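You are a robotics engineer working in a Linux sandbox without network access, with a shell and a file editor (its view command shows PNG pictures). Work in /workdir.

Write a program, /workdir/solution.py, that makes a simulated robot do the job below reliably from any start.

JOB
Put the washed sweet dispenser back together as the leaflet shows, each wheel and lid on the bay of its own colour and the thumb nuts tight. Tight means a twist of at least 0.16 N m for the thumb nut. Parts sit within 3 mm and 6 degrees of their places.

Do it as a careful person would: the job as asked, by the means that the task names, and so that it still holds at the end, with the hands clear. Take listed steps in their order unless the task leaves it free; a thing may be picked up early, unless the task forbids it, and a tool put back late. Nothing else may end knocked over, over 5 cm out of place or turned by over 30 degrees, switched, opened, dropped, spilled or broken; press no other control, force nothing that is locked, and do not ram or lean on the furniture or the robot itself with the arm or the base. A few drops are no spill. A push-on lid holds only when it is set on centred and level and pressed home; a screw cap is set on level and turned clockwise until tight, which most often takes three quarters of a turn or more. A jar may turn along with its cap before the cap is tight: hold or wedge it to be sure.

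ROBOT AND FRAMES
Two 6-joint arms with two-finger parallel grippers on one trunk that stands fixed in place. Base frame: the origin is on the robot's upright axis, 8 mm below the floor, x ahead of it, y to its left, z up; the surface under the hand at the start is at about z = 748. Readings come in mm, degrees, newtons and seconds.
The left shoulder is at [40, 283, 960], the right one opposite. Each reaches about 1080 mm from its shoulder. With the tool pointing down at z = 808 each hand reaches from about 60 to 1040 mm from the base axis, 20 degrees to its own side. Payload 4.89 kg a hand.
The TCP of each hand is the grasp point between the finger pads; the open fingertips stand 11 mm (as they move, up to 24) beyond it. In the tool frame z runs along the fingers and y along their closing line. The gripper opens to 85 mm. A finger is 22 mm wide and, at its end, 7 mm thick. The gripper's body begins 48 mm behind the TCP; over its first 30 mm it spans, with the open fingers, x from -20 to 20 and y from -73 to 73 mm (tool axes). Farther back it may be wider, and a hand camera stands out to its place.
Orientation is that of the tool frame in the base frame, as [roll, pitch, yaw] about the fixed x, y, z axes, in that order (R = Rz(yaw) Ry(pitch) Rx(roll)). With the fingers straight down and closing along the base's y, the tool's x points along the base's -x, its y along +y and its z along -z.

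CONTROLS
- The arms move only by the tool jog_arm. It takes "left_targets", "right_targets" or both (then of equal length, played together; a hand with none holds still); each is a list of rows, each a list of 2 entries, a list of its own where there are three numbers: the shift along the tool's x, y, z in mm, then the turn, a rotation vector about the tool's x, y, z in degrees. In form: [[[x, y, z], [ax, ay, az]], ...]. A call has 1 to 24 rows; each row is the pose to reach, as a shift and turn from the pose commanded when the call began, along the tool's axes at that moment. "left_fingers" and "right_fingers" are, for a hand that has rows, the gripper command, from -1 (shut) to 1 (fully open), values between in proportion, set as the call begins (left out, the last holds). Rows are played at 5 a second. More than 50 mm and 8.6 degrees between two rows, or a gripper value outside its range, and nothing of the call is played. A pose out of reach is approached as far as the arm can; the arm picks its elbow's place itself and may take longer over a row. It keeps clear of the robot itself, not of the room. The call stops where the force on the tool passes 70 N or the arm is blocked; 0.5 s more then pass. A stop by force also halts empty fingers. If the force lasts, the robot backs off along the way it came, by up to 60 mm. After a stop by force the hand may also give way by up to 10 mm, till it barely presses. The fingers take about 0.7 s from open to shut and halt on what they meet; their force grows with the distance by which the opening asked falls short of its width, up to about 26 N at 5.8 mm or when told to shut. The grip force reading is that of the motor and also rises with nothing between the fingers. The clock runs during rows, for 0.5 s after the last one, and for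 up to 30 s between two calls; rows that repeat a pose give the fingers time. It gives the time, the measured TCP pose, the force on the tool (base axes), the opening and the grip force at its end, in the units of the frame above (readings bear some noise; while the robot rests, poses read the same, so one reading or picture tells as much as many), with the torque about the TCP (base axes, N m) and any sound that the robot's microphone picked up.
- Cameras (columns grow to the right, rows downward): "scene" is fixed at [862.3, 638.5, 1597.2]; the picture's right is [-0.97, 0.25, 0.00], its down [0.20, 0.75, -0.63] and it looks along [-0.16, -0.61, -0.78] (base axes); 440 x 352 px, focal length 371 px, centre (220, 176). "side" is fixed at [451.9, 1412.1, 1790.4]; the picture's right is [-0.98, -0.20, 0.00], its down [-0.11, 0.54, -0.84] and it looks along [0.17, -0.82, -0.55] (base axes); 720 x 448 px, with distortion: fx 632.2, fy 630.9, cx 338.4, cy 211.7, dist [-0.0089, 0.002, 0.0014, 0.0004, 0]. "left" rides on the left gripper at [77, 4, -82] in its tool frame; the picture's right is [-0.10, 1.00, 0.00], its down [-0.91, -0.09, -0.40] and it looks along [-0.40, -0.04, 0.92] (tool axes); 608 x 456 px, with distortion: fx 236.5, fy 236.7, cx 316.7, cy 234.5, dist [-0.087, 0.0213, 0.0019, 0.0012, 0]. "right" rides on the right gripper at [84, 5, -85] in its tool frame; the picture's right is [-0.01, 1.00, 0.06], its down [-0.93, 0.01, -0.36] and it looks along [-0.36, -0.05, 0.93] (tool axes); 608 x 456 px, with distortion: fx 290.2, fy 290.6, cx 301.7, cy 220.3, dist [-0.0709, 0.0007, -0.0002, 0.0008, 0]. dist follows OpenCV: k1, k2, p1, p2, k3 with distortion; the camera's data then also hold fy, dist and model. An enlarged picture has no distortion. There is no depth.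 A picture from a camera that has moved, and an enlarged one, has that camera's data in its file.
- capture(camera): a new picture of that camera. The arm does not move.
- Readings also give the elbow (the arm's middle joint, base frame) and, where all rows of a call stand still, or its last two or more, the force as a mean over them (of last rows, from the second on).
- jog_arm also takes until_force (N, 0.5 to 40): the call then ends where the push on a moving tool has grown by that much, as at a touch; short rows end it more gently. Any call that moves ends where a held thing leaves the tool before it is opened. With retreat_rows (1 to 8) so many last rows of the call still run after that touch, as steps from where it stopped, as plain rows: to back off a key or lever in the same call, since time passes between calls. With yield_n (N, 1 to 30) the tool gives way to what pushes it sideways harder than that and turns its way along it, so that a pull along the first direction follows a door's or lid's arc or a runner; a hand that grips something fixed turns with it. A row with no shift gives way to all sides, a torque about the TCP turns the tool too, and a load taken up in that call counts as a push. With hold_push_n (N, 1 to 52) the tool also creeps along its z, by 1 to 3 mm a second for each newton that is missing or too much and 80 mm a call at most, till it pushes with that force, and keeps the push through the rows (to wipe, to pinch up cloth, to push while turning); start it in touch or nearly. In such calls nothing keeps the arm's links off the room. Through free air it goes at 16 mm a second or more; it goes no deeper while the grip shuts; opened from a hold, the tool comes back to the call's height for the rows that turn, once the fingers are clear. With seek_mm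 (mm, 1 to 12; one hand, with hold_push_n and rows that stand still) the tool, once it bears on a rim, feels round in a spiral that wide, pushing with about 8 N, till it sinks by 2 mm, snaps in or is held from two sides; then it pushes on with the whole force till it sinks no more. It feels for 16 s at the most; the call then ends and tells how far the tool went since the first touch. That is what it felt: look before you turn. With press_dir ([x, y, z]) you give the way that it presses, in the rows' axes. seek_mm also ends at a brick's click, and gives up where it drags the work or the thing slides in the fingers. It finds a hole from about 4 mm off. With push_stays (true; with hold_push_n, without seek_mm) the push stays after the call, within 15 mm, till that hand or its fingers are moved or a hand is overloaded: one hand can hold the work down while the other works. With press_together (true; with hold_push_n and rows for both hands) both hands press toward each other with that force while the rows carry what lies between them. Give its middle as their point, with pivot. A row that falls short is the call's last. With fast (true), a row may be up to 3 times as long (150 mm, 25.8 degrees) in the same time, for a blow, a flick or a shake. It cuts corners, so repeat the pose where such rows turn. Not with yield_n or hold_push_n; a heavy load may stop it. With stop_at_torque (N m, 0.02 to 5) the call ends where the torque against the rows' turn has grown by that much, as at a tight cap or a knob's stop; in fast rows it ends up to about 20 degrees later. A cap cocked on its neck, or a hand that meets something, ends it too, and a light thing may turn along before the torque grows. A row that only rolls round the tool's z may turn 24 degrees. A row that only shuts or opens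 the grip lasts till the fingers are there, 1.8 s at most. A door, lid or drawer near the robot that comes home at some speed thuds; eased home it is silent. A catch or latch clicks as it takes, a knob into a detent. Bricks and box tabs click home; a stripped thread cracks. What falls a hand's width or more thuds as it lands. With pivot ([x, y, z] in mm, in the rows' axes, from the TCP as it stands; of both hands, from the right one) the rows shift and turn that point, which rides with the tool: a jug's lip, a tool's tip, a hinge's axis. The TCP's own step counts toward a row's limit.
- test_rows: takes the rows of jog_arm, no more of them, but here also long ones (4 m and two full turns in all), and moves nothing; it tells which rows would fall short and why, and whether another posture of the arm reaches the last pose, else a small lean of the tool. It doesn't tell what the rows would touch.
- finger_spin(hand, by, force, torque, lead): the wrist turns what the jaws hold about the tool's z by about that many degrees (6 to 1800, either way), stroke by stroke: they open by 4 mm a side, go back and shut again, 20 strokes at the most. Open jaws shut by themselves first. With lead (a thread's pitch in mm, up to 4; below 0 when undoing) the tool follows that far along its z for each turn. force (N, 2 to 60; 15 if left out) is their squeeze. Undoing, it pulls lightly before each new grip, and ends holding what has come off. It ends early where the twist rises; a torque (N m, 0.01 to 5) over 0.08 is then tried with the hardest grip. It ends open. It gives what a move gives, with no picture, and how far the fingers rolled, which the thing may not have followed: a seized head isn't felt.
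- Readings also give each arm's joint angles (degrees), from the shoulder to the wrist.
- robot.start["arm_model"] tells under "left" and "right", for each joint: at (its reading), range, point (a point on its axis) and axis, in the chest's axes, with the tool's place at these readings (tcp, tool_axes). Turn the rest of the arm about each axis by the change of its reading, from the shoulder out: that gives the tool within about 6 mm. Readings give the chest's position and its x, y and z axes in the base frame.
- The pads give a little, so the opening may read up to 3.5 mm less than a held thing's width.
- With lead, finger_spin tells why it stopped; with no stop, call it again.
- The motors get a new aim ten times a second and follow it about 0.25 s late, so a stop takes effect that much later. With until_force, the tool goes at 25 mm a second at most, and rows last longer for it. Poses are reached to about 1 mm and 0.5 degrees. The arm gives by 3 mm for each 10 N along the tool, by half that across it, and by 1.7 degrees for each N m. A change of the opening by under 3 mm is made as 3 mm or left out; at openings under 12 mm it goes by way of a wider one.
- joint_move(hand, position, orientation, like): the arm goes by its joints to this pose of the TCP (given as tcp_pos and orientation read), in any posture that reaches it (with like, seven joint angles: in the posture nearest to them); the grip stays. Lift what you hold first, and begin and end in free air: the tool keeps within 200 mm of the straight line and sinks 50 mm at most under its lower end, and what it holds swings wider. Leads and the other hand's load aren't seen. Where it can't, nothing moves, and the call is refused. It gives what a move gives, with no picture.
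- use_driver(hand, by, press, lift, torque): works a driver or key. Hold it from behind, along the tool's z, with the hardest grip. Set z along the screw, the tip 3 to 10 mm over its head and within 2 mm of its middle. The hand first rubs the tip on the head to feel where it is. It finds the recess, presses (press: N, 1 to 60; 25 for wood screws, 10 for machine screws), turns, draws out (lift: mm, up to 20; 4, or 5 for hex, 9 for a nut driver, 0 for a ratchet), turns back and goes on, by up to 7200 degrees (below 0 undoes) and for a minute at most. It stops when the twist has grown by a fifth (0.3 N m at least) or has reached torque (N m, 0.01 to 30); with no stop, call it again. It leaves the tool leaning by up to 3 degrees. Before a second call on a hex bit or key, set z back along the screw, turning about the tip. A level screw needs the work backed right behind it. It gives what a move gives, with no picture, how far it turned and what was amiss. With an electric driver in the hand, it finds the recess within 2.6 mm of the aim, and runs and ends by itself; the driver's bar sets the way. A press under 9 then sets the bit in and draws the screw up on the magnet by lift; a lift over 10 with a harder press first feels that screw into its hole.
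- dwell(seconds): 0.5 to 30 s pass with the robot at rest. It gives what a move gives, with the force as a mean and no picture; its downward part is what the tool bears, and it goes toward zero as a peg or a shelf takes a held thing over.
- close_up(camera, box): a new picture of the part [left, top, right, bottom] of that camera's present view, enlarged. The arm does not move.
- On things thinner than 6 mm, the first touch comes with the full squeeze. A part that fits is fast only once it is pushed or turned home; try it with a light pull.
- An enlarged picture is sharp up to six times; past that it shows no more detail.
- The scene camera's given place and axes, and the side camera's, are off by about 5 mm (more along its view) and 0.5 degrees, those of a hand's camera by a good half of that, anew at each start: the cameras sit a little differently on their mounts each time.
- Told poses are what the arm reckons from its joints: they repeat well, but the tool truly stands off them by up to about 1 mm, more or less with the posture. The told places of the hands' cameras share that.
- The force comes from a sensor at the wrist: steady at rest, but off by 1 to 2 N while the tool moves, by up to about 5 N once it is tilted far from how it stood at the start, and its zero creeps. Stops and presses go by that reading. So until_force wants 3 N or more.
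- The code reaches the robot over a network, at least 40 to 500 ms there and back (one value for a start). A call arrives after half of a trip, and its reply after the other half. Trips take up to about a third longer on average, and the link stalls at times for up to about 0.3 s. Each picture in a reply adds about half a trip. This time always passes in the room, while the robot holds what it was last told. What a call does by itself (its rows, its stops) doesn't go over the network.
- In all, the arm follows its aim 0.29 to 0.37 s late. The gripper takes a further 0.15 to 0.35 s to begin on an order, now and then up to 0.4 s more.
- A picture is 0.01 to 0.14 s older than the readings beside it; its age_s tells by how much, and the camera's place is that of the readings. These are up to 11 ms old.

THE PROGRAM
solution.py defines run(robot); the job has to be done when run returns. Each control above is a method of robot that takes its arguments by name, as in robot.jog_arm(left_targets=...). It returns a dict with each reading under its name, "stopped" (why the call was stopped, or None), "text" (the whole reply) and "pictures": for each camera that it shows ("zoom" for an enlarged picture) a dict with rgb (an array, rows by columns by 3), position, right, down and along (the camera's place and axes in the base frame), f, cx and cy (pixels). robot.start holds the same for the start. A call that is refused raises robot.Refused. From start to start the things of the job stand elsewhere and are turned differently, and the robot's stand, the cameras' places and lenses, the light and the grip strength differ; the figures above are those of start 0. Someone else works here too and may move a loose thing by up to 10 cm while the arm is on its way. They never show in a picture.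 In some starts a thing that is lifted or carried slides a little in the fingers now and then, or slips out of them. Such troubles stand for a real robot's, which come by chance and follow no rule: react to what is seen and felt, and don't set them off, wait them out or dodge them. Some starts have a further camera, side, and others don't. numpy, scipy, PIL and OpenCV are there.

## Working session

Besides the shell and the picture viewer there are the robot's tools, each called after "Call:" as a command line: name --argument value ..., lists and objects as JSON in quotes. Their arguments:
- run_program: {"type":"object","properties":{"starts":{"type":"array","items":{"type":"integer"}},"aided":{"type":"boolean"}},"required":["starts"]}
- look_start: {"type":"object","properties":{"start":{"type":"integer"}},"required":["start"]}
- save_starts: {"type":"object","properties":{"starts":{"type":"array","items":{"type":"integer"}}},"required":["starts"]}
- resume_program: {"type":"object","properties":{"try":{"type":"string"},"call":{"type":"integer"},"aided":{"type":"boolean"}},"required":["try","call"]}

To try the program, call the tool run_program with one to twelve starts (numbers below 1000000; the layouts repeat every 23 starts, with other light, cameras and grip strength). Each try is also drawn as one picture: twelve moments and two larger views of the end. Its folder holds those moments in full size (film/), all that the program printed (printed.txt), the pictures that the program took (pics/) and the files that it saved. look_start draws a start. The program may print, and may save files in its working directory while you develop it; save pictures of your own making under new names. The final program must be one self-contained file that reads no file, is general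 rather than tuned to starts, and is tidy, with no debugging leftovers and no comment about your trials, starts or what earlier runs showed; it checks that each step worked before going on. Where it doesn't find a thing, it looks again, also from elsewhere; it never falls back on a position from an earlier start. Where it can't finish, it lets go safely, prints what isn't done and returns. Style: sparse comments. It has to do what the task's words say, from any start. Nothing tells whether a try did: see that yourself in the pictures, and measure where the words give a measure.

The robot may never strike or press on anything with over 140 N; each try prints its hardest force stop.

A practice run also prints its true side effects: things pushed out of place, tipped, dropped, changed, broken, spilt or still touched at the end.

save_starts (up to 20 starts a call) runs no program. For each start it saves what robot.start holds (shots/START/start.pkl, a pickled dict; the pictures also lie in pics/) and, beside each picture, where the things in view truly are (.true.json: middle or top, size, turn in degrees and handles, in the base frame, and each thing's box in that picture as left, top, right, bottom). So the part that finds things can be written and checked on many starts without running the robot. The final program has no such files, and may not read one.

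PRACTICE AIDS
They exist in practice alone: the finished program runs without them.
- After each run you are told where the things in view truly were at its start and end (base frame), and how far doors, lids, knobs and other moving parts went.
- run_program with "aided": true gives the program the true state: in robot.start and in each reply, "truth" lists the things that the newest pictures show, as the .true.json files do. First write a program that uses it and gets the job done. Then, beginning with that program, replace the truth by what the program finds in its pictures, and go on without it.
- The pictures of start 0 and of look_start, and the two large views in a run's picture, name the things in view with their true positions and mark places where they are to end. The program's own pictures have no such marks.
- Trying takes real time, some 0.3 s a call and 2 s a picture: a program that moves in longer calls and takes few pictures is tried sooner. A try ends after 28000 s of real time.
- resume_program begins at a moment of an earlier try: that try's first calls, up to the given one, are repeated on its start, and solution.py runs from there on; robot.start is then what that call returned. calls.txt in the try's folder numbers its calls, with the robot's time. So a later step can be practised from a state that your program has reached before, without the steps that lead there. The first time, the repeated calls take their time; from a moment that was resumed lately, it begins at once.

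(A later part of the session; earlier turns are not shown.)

```bash
cd /workdir; cat src/h_plan.py src/i_work.py
```

```text
# ---------------------------------------------------------------- choosing grips

HEADINGS, TILTS = np.arange(0, 360, 10.0), np.arange(-36, 67, 6.0)
SYMMETRY = {"spout": 360, "wheel": 120}  # the other parts may end turned any way
FLATS = {"spout": 180, "nut": 30}  # the pads meet flat faces at these headings
PICK_PLAY, RELEASE_PLAY = 16.0, 10.0  # the fingers open this much wider than the part
WALL = 6.0  # between flat pads on the curved wall of a cup or hopper
HOVER, LOW_HOVER, LEAD_IN = 100.0, 32.0, 20.0
DETOUR_COST = 25.0


@dataclass
class Move:
    cost: float
    arm: Arm = None
    part: Part = None
    grip: np.ndarray = None  # the tool's pose against the part's foot and yaw
    width: float = 0.0
    opening: float = 0.0
    hover: float = HOVER
    goal: Part = None  # without one, the part goes to any handy spot
    lie: Rotation = UPRIGHT


def cheapest(moves):
    return min(moves, key=lambda move: move.cost, default=Move(np.inf))


def pad_drop(tilt):
    """How far a pad's lowest corner lies under the middle of its square end."""
    return 11 * (np.cos(np.radians(tilt)) + abs(np.sin(np.radians(tilt))))


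def grips_at(points, stances, width):
    grips = np.c_[points, stances]
    grips[:, :3] -= (fingertip(width) - 11) * tool_axes(grips)[..., 2]
    return grips


def plain_grips(kind, scale, stances):
    """Grips at these headings and tilts, with the end of the pads across the part's axis."""
    kind = KINDS[kind]
    return grips_at((kind.pad_low * scale + pad_drop(np.array(stances)[:, 1:])) * UP, stances, kind.width * scale)


def on_part(part, grips):
    return np.concatenate([part.foot + grips[..., :3] @ turned(part.yaw).T, grips[..., 3:] + [part.yaw, 0]], -1)


def squaring_turn(part, line):
    """The turn by which fingers that close along a line bring the part's faces into their pads."""
    heading = heading_of(line @ part.axes)
    faces = [level(heading - wrap(heading, min(FLATS.get(part.kind, 1e-6), 90))), UP, -UP] @ part.axes.T
    face = faces[np.argmax(faces @ line)]
    return unit(np.cross(face, line)) * np.degrees(np.arccos(min(face @ line, 1)))


def pinch_plate(grips, scale, lie=UPRIGHT):
    """Which grips across a spout would close on its plate."""
    edge = scale * lie.apply(grid([SPOUT_PLATE], [0], np.linspace(0, KINDS["spout"].height, 12)))
    x, _, z = np.moveaxis((edge - grips[:, None, :3]) @ tool_axes(grips), -1, 0)
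    return ((abs(x) < 12.5) & (z < fingertip(KINDS["spout"].width) + 1.5)).any(1)


def seat_of(kind, bay, base):
    x, z, yaw = KINDS[kind].seat
    return Part(kind, base.at([x, bay_y(bay), z]), base.yaw + yaw, bay=bay)


def rise_over(place, scale):
    kind = KINDS[place.kind]
    if place.bay is None:
        return HOVER
    return max(kind.mouth * scale + LEAD_IN, HOVER) - kind.seat[1] * scale


def grip_costs(arm, room, place, every=10):
    """The cost of each plain grip (heading by tilt) on a part that stands at a place."""
    scale = arm.base.scale
    width = KINDS[place.kind].width * scale
    grips = plain_grips(place.kind, scale, grid(HEADINGS, TILTS))
    tried = grips[:, 3] % every == 0
    if place.kind == "spout":
        tried &= (grips[:, 3] % 180 != 0) | ~pinch_plate(grips, scale)
    hand = arm.model.hand(width, width + (PICK_PLAY if place.bay is None else RELEASE_PLAY))
    cost = np.full(len(grips), np.inf)
    cost[tried] = pose_costs(arm.model, room, on_part(place, grips[tried]), hand, rise_over(place, scale))
    cost = cost.reshape(len(HEADINGS), -1) + (TILTS / 36) ** 2 + 2 * (TILTS < -20)
    if place.kind == "nut" and place.bay is not None:
        cost = np.max([np.roll(cost, turn, 0) for turn in range(7)], 0) + 20 * (TILTS != 0)
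    return cost


def best_move(arm, part, picks, goal, puts, symmetry):
    apart = HEADINGS[None] - HEADINGS[:, None]
    first, last = (arm.model.winding(place.foot, place.yaw + HEADINGS) for place in (part, goal))
    swing = np.where(apart % symmetry == 0, abs(last[None] - first[:, None]) / 90, np.inf)
    cost = picks[:, None] + puts[None] + swing[..., None] * (1 + (TILTS / 45) ** 2)
    pick, put, tilt = np.unravel_index(np.argmin(cost), cost.shape)
    grip = plain_grips(part.kind, arm.base.scale, [(HEADINGS[pick], TILTS[tilt])])[0]
    width = KINDS[part.kind].width * arm.base.scale
    goal = replace(goal, yaw=goal.yaw + apart[pick, put])
    return Move(cost[pick, put, tilt], arm, part, grip, width, width + PICK_PLAY, goal=goal)


def in_lane(lane, points, radius):
    """Whether things of a radius at these points are in the way of the sliding dispenser."""
    low, high = [PLATE_FRONT, -BLOCK_END], [BLOCK_BACK, BLOCK_END]
    places = [frame.local(points)[..., :2] for frame in lane]
    return np.any([np.linalg.norm(place - place.clip(low, high), axis=-1) < radius + 10 for place in places], 0)


def free_spots(bench, part):
    """Places on the mat with room round them, the handiest first."""
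    places = grid(np.arange(-250, 200, 10.0), np.arange(-310, 311, 10.0), [0.0])
    spots, inland = bench.mat.at(places), (MAT_HALF - abs(places[:, :2])).min(1)
    spots[:, 2] = bench.table
    room = bench.room(bench.arms[0], part)
    gaps = room.gaps(np.c_[spots + 12 * UP, np.full(len(spots), spread(part, bench.scale))][:, None])[:, 1:].min(1)
    reach = np.min([np.linalg.norm(spots - arm.model.shoulder, axis=1) for arm in bench.arms], 0)
    free = (gaps > 14) & ~in_lane(bench.lane, spots, spread(part, bench.scale) + 6)
    merit = np.minimum(gaps, 45) + np.minimum(inland, 70) - np.maximum(abs(reach - 600) - 120, 0) / 5
    merit[~free] = -np.inf
    chosen = []
    while np.isfinite(merit.max()) and len(chosen) < 30:
        chosen.append(spots[np.argmax(merit)])
        merit[np.linalg.norm(spots - chosen[-1], axis=1) < 50] = -np.inf
    return chosen


def detour(bench, part, picks, puts):
    """The best move to a spot from which another grip takes the part on; its cost is that of both."""
    alike = (HEADINGS[None] - HEADINGS[:, None]) % SYMMETRY.get(part.kind, 10) == 0
    onward = {arm: np.where(alike[..., None], cost[None], np.inf).min(1) for arm, cost in puts.items()}
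    flats = np.where(HEADINGS % FLATS.get(part.kind, 10) == 0, 0, np.inf)[:, None]
    best = Move(np.inf)
    spots, rooms = free_spots(bench, part), {arm: bench.obstacles(arm, part, parked=True) for arm in puts}
    for tried, spot in enumerate(spots if np.isfinite(list(picks.values())).any() else ()):
        there = {arm: grip_costs(arm, rooms[arm], Part(part.kind, spot)) for arm in puts}
        for turn, yaw in enumerate(HEADINGS):
            costs = {arm: np.roll(cost, -turn, 0) for arm, cost in there.items()}
            second = min((costs[arm] + flats + onward[arm]).min() for arm in puts)
            stop = Part(part.kind, spot, yaw)
            first = cheapest(best_move(arm, part, picks[arm], stop, costs[arm], 360) for arm in picks)
            best = cheapest([best, replace(first, cost=first.cost + second)])
        if best.cost < 4 * tried:
            break
    return best


def fingertip_grips(part, scale):
    """Sets of grips that are good only for setting the part down elsewhere. Taken askew, it turns into the pads."""
    kind = KINDS[part.kind]
    bites = SPOUT_BITES if part.kind == "spout" else [(0.0, kind.bite, kind.width, 0)]
    stances = grid(np.arange(0, 360, 5.0), np.arange(-54, 55, 3.0), [-5, 0, 5])
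    axes = tool_axes(np.c_[np.zeros((len(stances), 3)), stances[:, :2]])
    for x, z, width, facing in bites:
        tips = scale * np.array([x, 0, z]) - stances[:, 2:] * axes[..., 0]
        grips = np.c_[tips - fingertip(width * scale) * axes[..., 2], stances[:, :2]]
        askew = abs(wrap(grips[:, 3] - facing, FLATS.get(part.kind, 5)))
        tried = askew <= FLATS.get(part.kind, 0) / 6
        if part.kind == "spout" and not facing:
            tried &= ~pinch_plate(grips, scale)
        strain = (grips[:, 4] / 36) ** 2 + (askew / 10) ** 2 + abs(stances[:, 2]) / 2
        yield Move(strain[tried], None, part, grips[tried], width * scale, bites[-1][2] * scale + PICK_PLAY, LOW_HOVER)
    stances = grid(np.arange(0, 360, 5.0), np.arange(-60, 61, 3.0))
    for side in (-90, 90) if part.kind in ("cup", "hopper") else ():
        rim = scale * ((kind.radius - 1.5) * level(stances[:, 0] + side) + kind.height * UP)
        grips = grips_at(rim + (pad_drop(stances[:, 1:]) - 10) * UP, stances, WALL)
        yield Move(10 + (stances[:, 1] / 36) ** 2, None, part, grips, WALL, WALL + RELEASE_PLAY, LOW_HOVER)


def better_lie(part):
    """The next lie on a fallen part's way up, about a quarter turn away."""
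    near = [lie for lie in LIES[part.kind] if abs(wrap(tip_of(lie) - tip_of(part.lie))) < 100]
    return min(near, key=lambda lie: round(tip_of(lie)) % 360)


def turning_grips(part, lie, scale, askew=0):
    """The set of grips with which a fallen part can be given a lie."""
    kind, across = KINDS[part.kind], part.lie.as_matrix()[1, 1] > 0.5
    x, z, width, _ = SPOUT_BITES[not across] if part.kind == "spout" else (0.0, kind.height / 2, kind.width, 0)
    stances = grid([0, 180], np.arange(-48, 67, 6.0))
    after = stances[:, 1] + wrap(tip_of(lie) - tip_of(part.lie)) * np.where(stances[:, 0], 1, -1)
    points = np.tile(scale * np.array([x, 0, z]), (len(stances), 1))
    for rest, tilt in ((part.lie, stances[:, 1]), (lie, after)):
        up = rest.inv().apply(UP)
        heights = scale * creases(part.kind, 12.0)[0] @ up
        lowest = np.maximum(heights.min() + 3 + pad_drop(tilt), heights.max() - 28)
        points += np.maximum(lowest - points @ up, 0)[:, None] * up
    grips = grips_at(part.lie.apply(points), stances + [askew, 0], width * scale)
    tried = (after > -49) & (after < 63)
    if part.kind == "spout" and across:
        tried &= ~pinch_plate(grips, scale, part.lie)
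    strain = (stances[:, 1] / 36) ** 2 + (after / 36) ** 2 + 5 * (after < -43) + (askew / 6) ** 2
    opening = min((width * scale + 0.5 * abs(askew)) / np.cos(np.radians(askew)) + PICK_PLAY, 85)
    return Move(strain[tried], None, part, grips[tried], width * scale, opening, 2 * LOW_HOVER, lie=lie)


def righting_grips(part, scale):
    """Sets of grips that tip a fallen part up or, at a price, only fetch it to a handier spot."""
    overturned = part.kind != "spout" and part.axes[2, 2] < -0.9
    for turn in range(0, 360 if overturned else 1, 30):
        for askew in range(-24, 25, 12) if part.kind in ("cup", "spout", "hopper") and not overturned else [0]:
            for lie, price in ((better_lie(part), 0), (part.lie, DETOUR_COST)):
                grips = turning_grips(replace(part, yaw=part.yaw + turn), lie, scale, askew)
                yield replace(grips, cost=grips.cost + price)
    for grips in snatching_grips(replace(part, astray=True), scale):
        yield replace(grips, cost=grips.cost + 2 * DETOUR_COST)


def snatching_grips(part, scale):
    """Sets of grips on a part that lies anyhow: round its middle, or on a cup's wall."""
    middle = part.middle(scale) + (SPOUT_BITES[1][0] * scale * part.axes[:, 0] if part.kind == "spout" else 0)
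    tilts, depths = grid(np.arange(-48, 49, 6.0), [9, 4, -1]).T
    for heading in HEADINGS:
        line = level(part.yaw + heading + 90)
        across, turn = (outline_points(part, scale) - middle) @ line, squaring_turn(part, line)
        strain = (tilts / 36) ** 2 + turn @ turn / 50 + (9 - depths) ** 2 / 10
        bites = [(middle + (across.min() + across.max()) / 2 * line, np.ptp(across), strain)]
        if part.kind == "cup" and part.axes[2, 2] > 0.9:
            wall = part.foot + scale * part.axes @ (22 * level(heading_of(line @ part.axes)) + 32 * UP)
            bites.append((wall, WALL, np.where(abs(tilts) < 20, strain + 8, np.inf)))
        for centre, width, cost in bites:
            points = (centre - part.foot) @ turned(part.yaw) + (pad_drop(tilts) - depths)[:, None] * UP
            if width < 78:
                grips = grips_at(points, np.c_[np.full(len(tilts), heading), tilts], width)
                yield Move(cost, None, part, grips, width, min(width + RELEASE_PLAY, 85), 2 * LOW_HOVER)


def fetch(bench, part, least, without=None):
    """The best move that takes a part to a handy spot."""
    moves, choices = [], snatching_grips if part.astray else righting_grips if part.fallen else fingertip_grips
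    for arm in bench.arms:
        room = bench.obstacles(arm, part, without, parked=True)
        for grips in choices(part, bench.scale):
            hand = arm.model.hand(grips.width, grips.opening)
            cost = pose_costs(arm.model, room, on_part(grips.part, grips.grip), hand, grips.hover, least) + grips.cost
            moves += [replace(grips, cost=cost[best], arm=arm, grip=grips.grip[best]) for best in np.argsort(cost)[:1]]
    return cheapest(moves)


def make_way(bench, parts):
    """A move that fetches a part from where no plain grip takes it, or clears away a neighbour of it."""
    pairs = [(part, other) for part in parts for other in bench.parts if other.bay is None and other is not part]
    pairs.sort(key=lambda pair: np.linalg.norm(pair[0].foot - pair[1].foot) - 2 * KINDS[pair[1].kind].height)
    for least in (TIGHT, TIGHT / 2):
        move = cheapest(fetch(bench, part, least) for part in parts)
        for part, other in pairs[:6]:
            if np.isinf(move.cost) and np.isfinite(fetch(bench, part, least, other).cost):
                move = fetch(bench, other, least)
        if np.isfinite(move.cost):
            return move
    raise Impasse(f"no grip takes a {parts[0].kind} to its place")


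def next_move(bench, kind):
    """The next part to move: to its seat, or to a spot from which a grip reaches the seat."""
    rooms = {arm: bench.obstacles(arm, parked=True) for arm in bench.arms}
    parts, bays = [part for part in bench.parts if part.kind == kind and part.bay is None], bench.open_bays(kind)
    if any(part.fallen for part in parts):
        return make_way(bench, [part for part in parts if part.fallen])
    picks = {part: {arm: grip_costs(arm, room, part, FLATS.get(kind, 10)) for arm, room in rooms.items()}
             for part in parts}
    puts = {bay: {arm: grip_costs(arm, room, seat_of(kind, bay, arm.base)) for arm, room in rooms.items()}
            for bay in bays}

    def direct(part, bay):
        options = [best_move(arm, part, picks[part][arm], seat_of(kind, bay, arm.base), puts[bay][arm],
                             SYMMETRY.get(kind, 10)) for arm in rooms]
        return min(options, key=lambda move: move.cost + (move.arm is not bench.busy))

    moves = {(part, bay): direct(part, bay) for part, bay in product(parts, bays)
             if part.colour in (None, bench.colours[bay])}
    if not moves:
        raise Impasse(f"a {kind} was not found")
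    count = min(len(parts), len(bays))
    plans = [list(zip(some, order)) for some in combinations(parts, count) for order in permutations(bays, count)]
    prices = {pair: min(move.cost, 2 * DETOUR_COST) for pair, move in moves.items()}
    plan = min(plans, key=lambda plan: sum(prices.get(pair, 1e3) for pair in plan))
    for part, bay in sorted((pair for pair in plan if pair in moves), key=lambda pair: moves[pair].cost):
        best = moves[part, bay]
        if best.cost > DETOUR_COST:
            staged = detour(bench, part, picks[part], puts[bay])
            best = staged if staged.cost + 8 < best.cost else best
        if np.isfinite(best.cost):
            return best
    return make_way(bench, parts)


# ---------------------------------------------------------------- handling the parts

DEPTH_PLAY = {"nut": 3.8, None: 6.0}  # a part that stops this near its goal's height is down
OVERRUN = 5.0
RETRY_SHIFTS = ((0, 0), (0, 0), (-1.5, 0), (1.5, 0), (0, 1.5), (0, -1.5))


def check_grip(arm):
    if arm.grasp is None or arm.width < max(arm.held_width - 5, arm.held_width / 3):
        arm.grasp = None
        raise Trouble("a part has left the fingers")


def pick(bench, move):
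    arm, part, scale = move.arm, move.part, bench.scale
    grip = on_part(part, move.grip)
    bench.travel(arm, raised(grip, move.hover), move.opening)
    bench.check_around(arm, part.foot)
    bench.parts = [known for known in bench.parts if not same(known, part)]
    over = outline_points(part, scale)[:, 2].max() + fingertip(move.width) + 12 - grip[2]
    if not arm.line(raised(grip, min(over, move.hover)), step=10, rest=2, until_force=6):
        raise Trouble(f"something is in the way of the {part.kind}")
    seen = settle_on(arm.zoom(part.middle(scale), 85), part, scale, 9.0, [-8, -4, 0, 4, 8] if part.fallen else None)
    turn = wrap(seen.yaw - part.yaw, looks_alike(part))
    if proven(seen) < 0.52 or abs(turn) > 16:
        raise Trouble(f"the {part.kind} is not where it was")
    part = replace(seen, yaw=part.yaw + turn)
    grip = on_part(part, move.grip)
    if not arm.line(np.r_[grip[:2], arm.position[2], grip[3:]], grip, step=10, rest=2, until_force=6):
        raise Trouble(f"the fingers met something by the {part.kind}")
    for _ in range(3):
        arm.fingers(0)
        if abs(arm.width - move.width) < 3 or part.astray and arm.width > move.width / 4:
            break
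        arm.fingers(move.opening)
    else:
        raise Trouble(f"the fingers did not close on the {part.kind}")
    arm.hold(part.moved(np.r_[0, 0, 0, squaring_turn(part, arm.axes[:, 1])], scale))
    across = outline_points(arm.grasp, scale)[:, 1]
    if arm.width > 15:
        arm.grasp.foot[1] -= (across.min() + across.max()) / 2
    else:
        arm.grasp.astray = True
    arm.line(raised(grip, 10), raised(grip, move.hover), step=15)
    check_grip(arm)


def look_in_hand(arm):
    check_grip(arm)
    part, scale = arm.held(), arm.base.scale
    seen = find_in_hand(arm.zoom(part.middle(scale), 70), part, scale, arm.axes)
    if proven(seen) > 0.5:
        arm.hold(seen)


def placing_pose(arm, foot, heading, lie=UPRIGHT):
    """The tool's pose that brings the held part's foot to a point."""
    up = arm.grasp.axes @ lie.inv().apply(UP)
    pose = np.r_[0, 0, 0, heading, np.degrees(np.arctan2(up[0], -up[2]))]
    pose[:3] = foot - tool_axes(pose) @ arm.grasp.foot
    return pose


def sink(arm, *way):
    """Goes down the way till the held part bears, and makes room for what pushes it aside."""
    calm, bottom = arm.force, way[-1][2]
    arm.line(*way, step=10, until_force=7)
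    for _ in range(4):
        depth = arm.position[2] - bottom
        if depth < OVERRUN + 1.5 or arm.grasp is None:
            break
        here = arm.pose + np.r_[0.2 * (arm.force - calm)[:2], 0, 0, 0]
        arm.line(here, raised(here, -depth), step=10, until_force=9)
        if arm.position[2] - bottom > depth - 1:
            break
    check_grip(arm)


def lower(bench, arm, goal, heading):
    """Sets the held part down by touch, till it stops at the goal's height."""
    scale, kind = bench.scale, KINDS[goal.kind]
    ahead, left, _ = np.c_[turned(arm.base.yaw).T, np.zeros((3, 2))]
    rise, fitted = rise_over(goal, scale), goal.kind if goal.bay is not None else None
    bench.travel(arm, raised(placing_pose(arm, goal.foot, heading, goal.lie), rise))
    for forward, aside in RETRY_SHIFTS:
        look_in_hand(arm)
        pose = placing_pose(arm, goal.foot, heading, goal.lie) + forward * ahead + aside * left
        above, way = raised(pose, rise), []
        if fitted == "spout":  # its plate has to pass the block's edge before the rail takes it
            mouth = (kind.mouth - kind.seat[1]) * scale
            above, way = above - 1.8 * ahead, [raised(pose, mouth - 3) - 1.8 * ahead, raised(pose, mouth - 10)]
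        if fitted == "nut":
            pose = raised(pose, THREAD_RUN)
        arm.settle(above)
        sink(arm, *way, raised(pose, -OVERRUN * (3 if arm.grasp.astray else 1)))
        short = 0.0 if arm.grasp.astray else arm.position[2] - pose[2]
        if 0.8 - OVERRUN < short < DEPTH_PLAY.get(fitted, 2.8) and (fitted != "nut" or catch_thread(bench, arm)):
            return
        arm.line(raised(arm.pose, above[2] - arm.position[2]), step=10, rest=1, until_force=20)
    raise Trouble(f"the {goal.kind} did not go into its place")


def laid(arm, goal, axes):
    """The goal with the held part's colour, and with its yaw at these axes of the tool."""
    yaw = heading_of(axes @ arm.grasp.axes @ goal.lie.inv().apply([1, 0, 0]))
    return replace(goal, yaw=yaw, colour=arm.grasp.colour)


def let_go(bench, arm, goal):
    bench.parts.append(laid(arm, goal, arm.axes))
    arm.grasp = None
    arm.fingers(arm.held_width + RELEASE_PLAY)
    arm.rise()


def set_aside(bench, arm, lie=None):
    """Sets the held part on a handy spot of the mat, turned so that a fallen one can be tipped further."""
    look_in_hand(arm)
    if lie is None:
        lie = max(LIES[arm.grasp.kind], key=lambda lie: lie.apply(UP @ arm.held().axes)[2])
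        lie = lie if lie.apply(UP @ arm.held().axes)[2] > 0.95 else arm.held().lie
    kind, scale, room = arm.grasp.kind, bench.scale, bench.obstacles(arm)
    room.floor -= 12 if arm.grasp.astray else 4  # the part may have slid in the fingers
    hand, here = arm.model.hand(arm.width, arm.width + PICK_PLAY), arm.model.unwound(arm.pose)
    model = Part(kind, np.zeros(3), lie=lie)
    models = [laid(arm, model, tool_axes(placing_pose(arm, model.foot, heading, lie))) for heading in HEADINGS]
    options = []
    for rank, spot in enumerate(free_spots(bench, model)):
        goals = [resting(model, spot, scale) for model in models]
        poses = np.array([arm.model.unwound(placing_pose(arm, goal.foot, heading, lie))
                          for goal, heading in zip(goals, HEADINGS)])
        cost = pose_costs(arm.model, room, poses, hand, HOVER) + pose_gap(poses, here) / 200 + rank / 2
        if model.fallen:
            onward = turning_grips(model, better_lie(model), scale)
            poses = np.concatenate([on_part(goal, onward.grip) for goal in goals])
            later = pose_costs(arm.model, room, poses, hand, onward.hover).reshape(len(goals), -1)
            cost += later.min(1, initial=DETOUR_COST)
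        options.append((cost.min(), rank, goals[np.argmin(cost)], HEADINGS[np.argmin(cost)]))
        if rank > 3 + min(options)[0]:
            break
    for cost, _, goal, heading in sorted(options)[:4]:
        check_grip(arm)
        if np.isfinite(cost):
            with suppress(Trouble):
                lower(bench, arm, goal, heading)
                return let_go(bench, arm, goal)
    raise Trouble("there is no room to set a part down")


def carry_out(bench, move):
    arm, goal = move.arm, move.goal
    bench.take_turn(arm)
    pick(bench, move)
    if goal is None:
        set_aside(bench, arm, None if move.part.astray else move.lie)
        if move.part.fallen or move.width == WALL:
            spot = bench.parts[-1].middle(bench.scale)
            bench.parts[-1:] = bench.examine(arm, spot, [move.part.kind]) or bench.parts[-1:]
        return
    lower(bench, arm, goal, goal.yaw + move.grip[3])
    if goal.kind == "nut" and goal.bay is not None and tighten(bench, arm, goal):
        bench.tight.add(goal.bay)
    let_go(bench, arm, goal)


def back_off(bench):
    """Lifts the hands clear; what they still hold is set down on the mat."""
    for arm in bench.arms:
        arm.rise()
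        if arm.grasp:
            arm.grasp.astray = True
            set_aside(bench, arm)
```

```bash
cd /workdir; ls runs | tail -8; cat tmp/b_slide.py; cat runs/040_start9/printed.txt | cut -c1-220 | tail -60
```

```text
037_start20
037_start21
037_start22
039_start21
039_start3
039_start9
040_start44
040_start9
spy('measure_dispenser', after=lambda r, b: tr('BASE', *[f'{a.base.origin} {a.base.yaw:.1f}' for a in b.arms]), owner=Bench)
spy('slide', lambda b, o: (REC.append(('move', ST['n'], state(b))), tr('SLIDE', b.base.origin, '->', o)))
def assemble(b):
    if any(r[0] == 'move' for r in REC): return
    lanes = [lane_to(b.base, b.base.origin + 50 * level(b.base.yaw + h)) for h in ((180,) if b.base.origin[1] > -100 else (90, 270))]
    b.lane += min(lanes, key=lambda l: len(blockers(b, l)))
    slide(b, b.lane[-1].origin); slide(b, b.lane[0].origin)
[258] Setback: the dispenser does not slide.
[314] Not done: cup of the red bay, cup of the yellow bay, cup of the green bay, spout of the red bay, spout of the yellow bay, spout of the green bay, wheel of the red bay, wheel of the yellow bay, wheel of the green ba
rods [[816.0, 219.0], [821.0, 131.0], [827.0, 43.0]] yaw -86 z [769, 810, 839, 892, 941, 962]
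```

```bash
cd /workdir; cat runs/040_start44/printed.txt | cut -c1-220 | tail -40; cat tmp/mc.py; cat tmp/lay.py | head -60
```

```text
[161] Not done: cup of the red bay, cup of the yellow bay, cup of the green bay, spout of the red bay, spout of the yellow bay, spout of the green bay, wheel of the red bay, wheel of the yellow bay, wheel of the green ba
rods [[792.0, -180.0], [773.0, -263.0], [754.0, -347.0]] yaw -103 z [767, 807, 834, 886, 934, 954]
# mc.py i:j ...  robot stance of layout i with the arrangement of layout j
import sys
from lay import *
import whole
whole.settle_on=lambda v,p,*a: replace(p,score=1); whole.look_in_hand=lambda a: None; Bench.check_around=lambda *a: None; Arm.zoom=lambda *a: None
whole.sink=lambda arm,*way: arm.line(raised(way[-1],5)); whole.catch_thread=lambda *a: True; whole.tighten=lambda *a: True
def mixed(i,j):
    a,b=bench_of(i)[1],bench_of(j)[1]; m=replace(b.mat); to=replace(a.mat,origin=np.r_[a.mat.origin[:2],m.origin[2]])
    T=lambda f: Frame(to.at(m.local(f.origin)),f.yaw+to.yaw-m.yaw,f.scale)
    b.base,b.mat,b.leaflet=T(b.base),T(b.mat),T(b.leaflet)
    for p in b.parts: p.foot,p.yaw=to.at(m.local(p.foot)),p.yaw+to.yaw-m.yaw
    for arm in b.arms: arm.base=T(arm.base)
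    for arm in b.arms: Run.put(None,arm,b.berth(arm),85)
    return b
CO=whole.carry_out
def label(m): return f"{m.part.kind[0]}{'!' if m.goal is None else '*' if m.goal.bay is None else m.goal.bay}{m.arm.side[0].upper()}{m.grip[4]:.0f}:{m.cost:.0f}"+'W'*int(m.width==6)
def far(b,p): return min(np.linalg.norm((p.foot-a.model.shoulder)[:2]) for a in b.arms)
def plan(b,full=False):
    out=[]
    def co(b,m):
        out.append('('+label(m)+')'); b.robot.hold=m.width; CO(b,m); b.robot.hold=8
    def md(b):
        out.append('SLIDE'+str((b.lane[0].local(b.base.origin)[:2]*b.scale).round().astype(int).tolist()))
        for a in b.arms: a.base=b.base
    whole.carry_out=co; Bench.measure_dispenser=md; Bench.examine=lambda *a: []; b.robot.hold=8
    try: gather(b)
    except Trouble as e: out.append('FAIL gather '+str(e))
    if os.environ.get('ONLY'): return out
    for k in STEPS:
        for n in range(12):
            if not b.open_bays(k): break
            try:
                m=next_move(b,k); b.robot.hold=m.width
                if m.goal is None or m.goal.bay is None: out.append(label(m))
                if m.goal is None or full: carry_out(b,m)
                else: b.parts=[p for p in b.parts if p is not m.part]+[replace(m.goal,colour=m.part.colour)]; b.busy=m.arm
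            except Trouble as e:
                left=[p for p in b.parts if p.kind==k and p.bay is None]
                out.append(f'FAIL {k} '+('' if isinstance(e,Impasse) else str(e))+str([(round(far(b,p)),*b.mat.local(p.foot)[:2].round().astype(int).tolist()) for p in left])+str([round(far(b,seat_of(k,i,b.base))) for i in b.open_bays(k)]))
                for a in b.arms: a.grasp=None; Run.put(None,a,b.berth(a),85)
                b.parts=[p for p in b.parts if p not in left]+[seat_of(k,i,b.base) for i in b.open_bays(k)]
        if b.open_bays(k): out.append('FAIL loop '+k)
    return out
if __name__=='__main__':
  for s in sys.argv[1:]:
    i,j=map(int,s.split(':')); b=mixed(i,j); t=time.time(); d=max(far(b,p) for p in b.parts)
    print(s,round(d),*plan(b),f'{time.time()-t:.0f}s',flush=True)
from rr import *
NAMES='020_start0 020_start1 024_start2 020_start3 024_start4 020_start5 025_start121 029_start145 025_start123 025_start124 026_start125 026_start126 025_start127 020_start13 020_start14 025_start130 026_start131 026_start132 026_start133 026_start134 037_start20 037_start21 037_start22'.split()
def bench_of(i):
    R=Run(NAMES[i]); assert R.n%23==i; sv=[r for r in R.rec if r[0]=='survey'][0]; b=R.bench(sv[1]); b.tight=set(); b.doubts=[]
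    if os.path.exists('leaf.pkl'): b.leaflet=Frame(*pickle.load(open('leaf.pkl','rb'))[i])
    return R,b
if __name__=='__main__':
    from t15 import views
    if not os.path.exists('leaf.pkl'):
        L=[]
        for i in range(23):
            R,b=bench_of(i)
            if i<20: b.leaflet=find_leaflet(views(R,b,sorted(R.pics)[6:20],b.by_nearness()[0].slip),b.mat)
            L.append((b.leaflet.origin,b.leaflet.yaw,b.leaflet.scale))
        pickle.dump(L,open('leaf.pkl','wb'))
    B=[bench_of(i)[1] for i in range(23)]; S=np.array([[60,420],[60,-420]])
    far=lambda P: np.linalg.norm(P[:,None,:2]-S,axis=-1).min(1)
    for i,b in enumerate(B):
        P=np.array([p.foot for p in b.parts]); d=far(P); k=np.argsort(-d)[:3]
        print(i,'mat',b.mat.origin[:2].round(),round(wrap(b.mat.yaw)),'base',b.mat.local(b.base.origin)[:2].round(),round(wrap(b.base.yaw-b.mat.yaw)),'leaf',b.mat.local(b.leaflet.origin)[:2].round(),round(wrap(b.leaflet.yaw-b.mat.yaw)),' '.join(f'{b.parts[j].kind[0]}{d[j]:.0f}' for j in k))
    m=np.array([[far(a.mat.at(b.mat.local(np.array([p.foot for p in b.parts])))).max() for b in B] for a in B])
    print('recombined',np.percentile(m,[25,50,75,90,97]).round(),(m>1080).mean(),'real',np.percentile(np.diag(m),[25,50,75,90,97]).round())
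    im=np.full((640,760,3),255,np.uint8); px=lambda q:(int(380-q[1]),int(320-q[0]))
    for b in B:
        cv2.line(im,*[px(b.mat.local(b.leaflet.at([0,y,0]))) for y in(-200,200)],(200,200,200))
        for p in b.parts: cv2.putText(im,p.kind[0],px(b.mat.local(p.foot)),0,.45,dict(c=(255,0,0),s=(0,0,0),w=(0,160,0),h=(0,0,255),l=(200,0,200),n=(0,160,200))[p.kind[0]],1)
    cv2.rectangle(im,px((300,360)),px((-300,-360)),0); cv2.imwrite('../a.png',im)
```

```bash
cd /workdir; ls runs/040_start9; grep -n -E "SLIDE|BASE" runs/040_start9/trace.txt | cut -c1-200; awk '/SLIDE/{f=1} f' runs/040_start9/trace.txt | grep -v -E "close_up|zoom" | cut -c1-190 | grep -E "until|force|stop|SLIDE|BASE|fingers" | head -50
```

```text
calls.txt
film
film.png
pics
printed.txt
rec.pkl
solution.py
trace.txt
1:[35 85s] BASE [760.  123.7 742.6] 7.0 [759.8 123.8 742.2] 7.0
3:[51 112s] SLIDE [759.8 123.8 742.2] -> [710.2 117.7 742.2]
12:[94 266s] BASE [717.5 122.  742.6] 6.8 [717.4 122.3 742.4] 6.8
13:[94 266s] SLIDE [717.4 122.3 742.4] -> [759.8 123.8 742.2]
43:[136 388s] BASE [727.3 114.4 742.7] 7.7 [726.9 114.6 742. ] 7.7
72:[176 506s] BASE [733.1 119.3 742.5] 6.6 [732.8 119.2 742.5] 6.6
101:[216 619s] BASE [744.9 127.2 742.5] 3.4 [744.7 127.5 742.3] 3.5
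132:[258 748s] BASE [746.8 125.8 742.7] 3.5 [746.5 126.4 742.4] 3.6
134:[258 748s] BASE [746.8 125.8 742.7] 3.5 [746.5 126.4 742.4] 3.6
144:[274 775s] SLIDE [746.5 126.4 742.4] -> [759.8 123.8 742.2]
172:[313 918s] BASE [746.6 125.8 742.9] 3.5 [746.4 126.3 742.3] 3.5
[51 112s] SLIDE [759.8 123.8 742.2] -> [710.2 117.7 742.2]
[94 266s] BASE [717.5 122.  742.6] 6.8 [717.4 122.3 742.4] 6.8
[94 266s] SLIDE [717.4 122.3 742.4] -> [759.8 123.8 742.2]
[102 301s]    jog_arm l [823.  130.2 864.8] F [-16.2   9.    1.7] w 32.4 stops so far: 1, the hardest at 91 N | stopped in row 3 (left hand): the force on the tool passed its limit at 91 N (
[103 303s]    jog_arm l [822.6 134.6 867.3] F [-15.2  14.9   6.3] w 18.0 stops so far: 1, the hardest at 91 N
[104 304s]    jog_arm l [822.4 134.6 867.3] F [-15.7  15.4   7.4] w 18.0 stops so far: 1, the hardest at 91 N
[105 307s]    jog_arm l [ 824.1  131.2 1015.3] F [-0.2  0.3 -0.4] w 14.8 stops so far: 1, the hardest at 91 N
[106 313s]    jog_arm l [ 358.8  542.7 1211.4] F [-0.3 -0.5 -0.6] w 14.8 stops so far: 1, the hardest at 91 N
[107 314s]    jog_arm l [ 360.3  546.4 1212.4] F [-0.2 -0.7 -0.1] w 14.8 stops so far: 1, the hardest at 91 N
[108 320s]    jog_arm r [ 817.7 -136.8  963.3] F [-2.1 -0.5  1.3] w 85.1 stops so far: 1, the hardest at 91 N
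[109 322s]    jog_arm r [ 839.8 -118.4  951.3] F [-3.   0.   0.8] w 85.1 stops so far: 1, the hardest at 91 N
[111 325s]    jog_arm r [ 674.7 -177.3 1064.9] F [-2.5  0.2  0.6] w 85.1 stops so far: 1, the hardest at 91 N
[113 331s]    jog_arm r [ 539.3  225.5 1135.6] F [-0.6 -0.3  0.2] w 85.1 stops so far: 1, the hardest at 91 N
[114 332s]    jog_arm r [ 536.   232.3 1139.4] F [-0.8 -0.1  0. ] w 85.1 stops so far: 1, the hardest at 91 N
[116 337s]    jog_arm r [ 785.4  -82.4 1001.5] F [-1.5  0.1  0.8] w 85.1 stops so far: 1, the hardest at 91 N
[118 341s]    jog_arm r [ 639.2  -33.6 1002. ] F [-1.3  0.   0.4] w 85.1 stops so far: 1, the hardest at 91 N
[120 346s]    jog_arm r [657.3 236.4 981. ] F [ 0.3  0.4 -0.1] w 85.1 stops so far: 1, the hardest at 91 N
[122 353s]    jog_arm r [ 408.7 -414.2 1174.3] F [-0.4  0.3  0.2] w 85.1 stops so far: 1, the hardest at 91 N
[123 355s]    jog_arm r [ 360.2 -545.6 1213.2] F [-0.5 -0.2  0.1] w 85.1 stops so far: 1, the hardest at 91 N
[124 361s]    jog_arm l [ 475.7  133.2 1148.7] F [-0.3  0.1  0.7] w 14.8 stops so far: 1, the hardest at 91 N
[125 365s]    jog_arm l [ 526.6  -61.2 1116.1] F [-1.2  0.1  0.4] w 14.8 stops so far: 1, the hardest at 91 N
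[127 369s]    jog_arm l [507.3 202.1 919.7] F [-0.4 -0.8  1.2] w 14.8 stops so far: 1, the hardest at 91 N
[129 374s]    jog_arm l [ 672.6  295.3 1022.9] F [-0.4 -0.2 -0.9] w 14.8 stops so far: 1, the hardest at 91 N
[131 378s]    jog_arm l [ 843.4  336.  1166.2] F [-1.3 -0.6 -0.8] w 14.8 stops so far: 1, the hardest at 91 N
[133 384s]    jog_arm l [756.9 -99.2 999.9] F [-0.2  0.2  0.4] w 14.8 stops so far: 1, the hardest at 91 N
[135 388s]    jog_arm l [688.  345.6 987.2] F [-0.7 -1.1 -0.1] w 14.8 stops so far: 1, the hardest at 91 N
[136 388s] BASE [727.3 114.4 742.7] 7.7 [726.9 114.6 742. ] 7.7
[137 395s]    jog_arm l [ 797.1  127.8 1015.6] F [-0.8  0.1  0.2] w 35.6 stops so far: 1, the hardest at 91 N
[138 403s]    jog_arm l [797.3 128.  858.6] F [-0.6 -0.6  0.6] w 35.6 stops so far: 1, the hardest at 91 N
[139 404s]    jog_arm l [797.3 128.1 858.7] F [-0.6 -0.3  0.1] w 8.5 stops so far: 1, the hardest at 91 N
[140 406s]    jog_arm l [797.3 128.  858.7] F [-1.1 -0.3 -0.1] w 8.5 stops so far: 1, the hardest at 91 N
[141 409s]    jog_arm l [822.2 131.7 862.9] F [-23.1 -13.    8.1] w 11.2 stops so far: 1, the hardest at 91 N
[142 411s]    jog_arm l [825.8 134.6 859.8] F [-13.6  -6.2   1. ] w 37.6 stops so far: 1, the hardest at 91 N
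[143 414s]    jog_arm l [ 828.2  136.3 1016.6] F [-0.8  0.3 -0.8] w 35.6 stops so far: 1, the hardest at 91 N
[144 420s]    jog_arm l [ 406.3  505.2 1192.2] F [-0.1 -0.2 -0.1] w 35.6 stops so far: 1, the hardest at 91 N
[145 422s]    jog_arm l [ 360.3  546.4 1211.6] F [ 0.7 -0.4  0. ] w 35.6 stops so far: 1, the hardest at 91 N
[146 428s]    jog_arm r [ 912.  -187.3 1065. ] F [-2.5  0.1  1.4] w 85.1 stops so far: 1, the hardest at 91 N
[148 431s]    jog_arm r [660.4 -90.9 950. ] F [-2.7  0.9  1.7] w 85.1 stops so far: 1, the hardest at 91 N
[150 437s]    jog_arm r [ 494.5   57.4 1099.7] F [-0.4  0.4 -0.1] w 85.1 stops so far: 1, the hardest at 91 N
[152 443s]    jog_arm r [ 630.4   30.5 1038. ] F [-1.1  0.2  0.7] w 85.1 stops so far: 1, the hardest at 91 N
[153 444s]    jog_arm r [ 630.2   29.5 1037.6] F [-1.3  0.2  0.7] w 85.1 stops so far: 1, the hardest at 91 N
[155 447s]    jog_arm r [ 659.1 -154.9 1099.7] F [-2.3 -0.1  0.8] w 85.1 stops so far: 1, the hardest at 91 N
[157 453s]    jog_arm r [578.9 284.4 917.6] F [-1.4  0.4  0.4] w 85.1 stops so far: 1, the hardest at 91 N
[158 455s]    jog_arm r [576.8 291.6 915.7] F [-1.6  0.6  0.7] w 85.1 stops so far: 1, the hardest at 91 N
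[160 462s]    jog_arm r [ 462.5  -66.9 1124.7] F [-0.2  0.5  0.3] w 85.1 stops so far: 1, the hardest at 91 N
[161 468s]    jog_arm r [ 359.1 -545.  1215.6] F [-0.4  0.8  0.2] w 85.1 stops so far: 1, the hardest at 91 N
[162 474s]    jog_arm l [ 637.7  127.8 1098.4] F [-0.8  0.2 -0.3] w 35.6 stops so far: 1, the hardest at 91 N
[163 477s]    jog_arm l [ 755.3  -52.5 1048.4] F [-0.8  0.5  0.4] w 35.6 stops so far: 1, the hardest at 91 N
[165 482s]    jog_arm l [514.1 207.5 918.9] F [ 0.2 -0.2  0.8] w 35.6 stops so far: 1, the hardest at 91 N
[167 486s]    jog_arm l [ 736.9 -131.9  955. ] F [-0.2 -0.5  1. ] w 35.6 stops so far: 1, the hardest at 91 N
```

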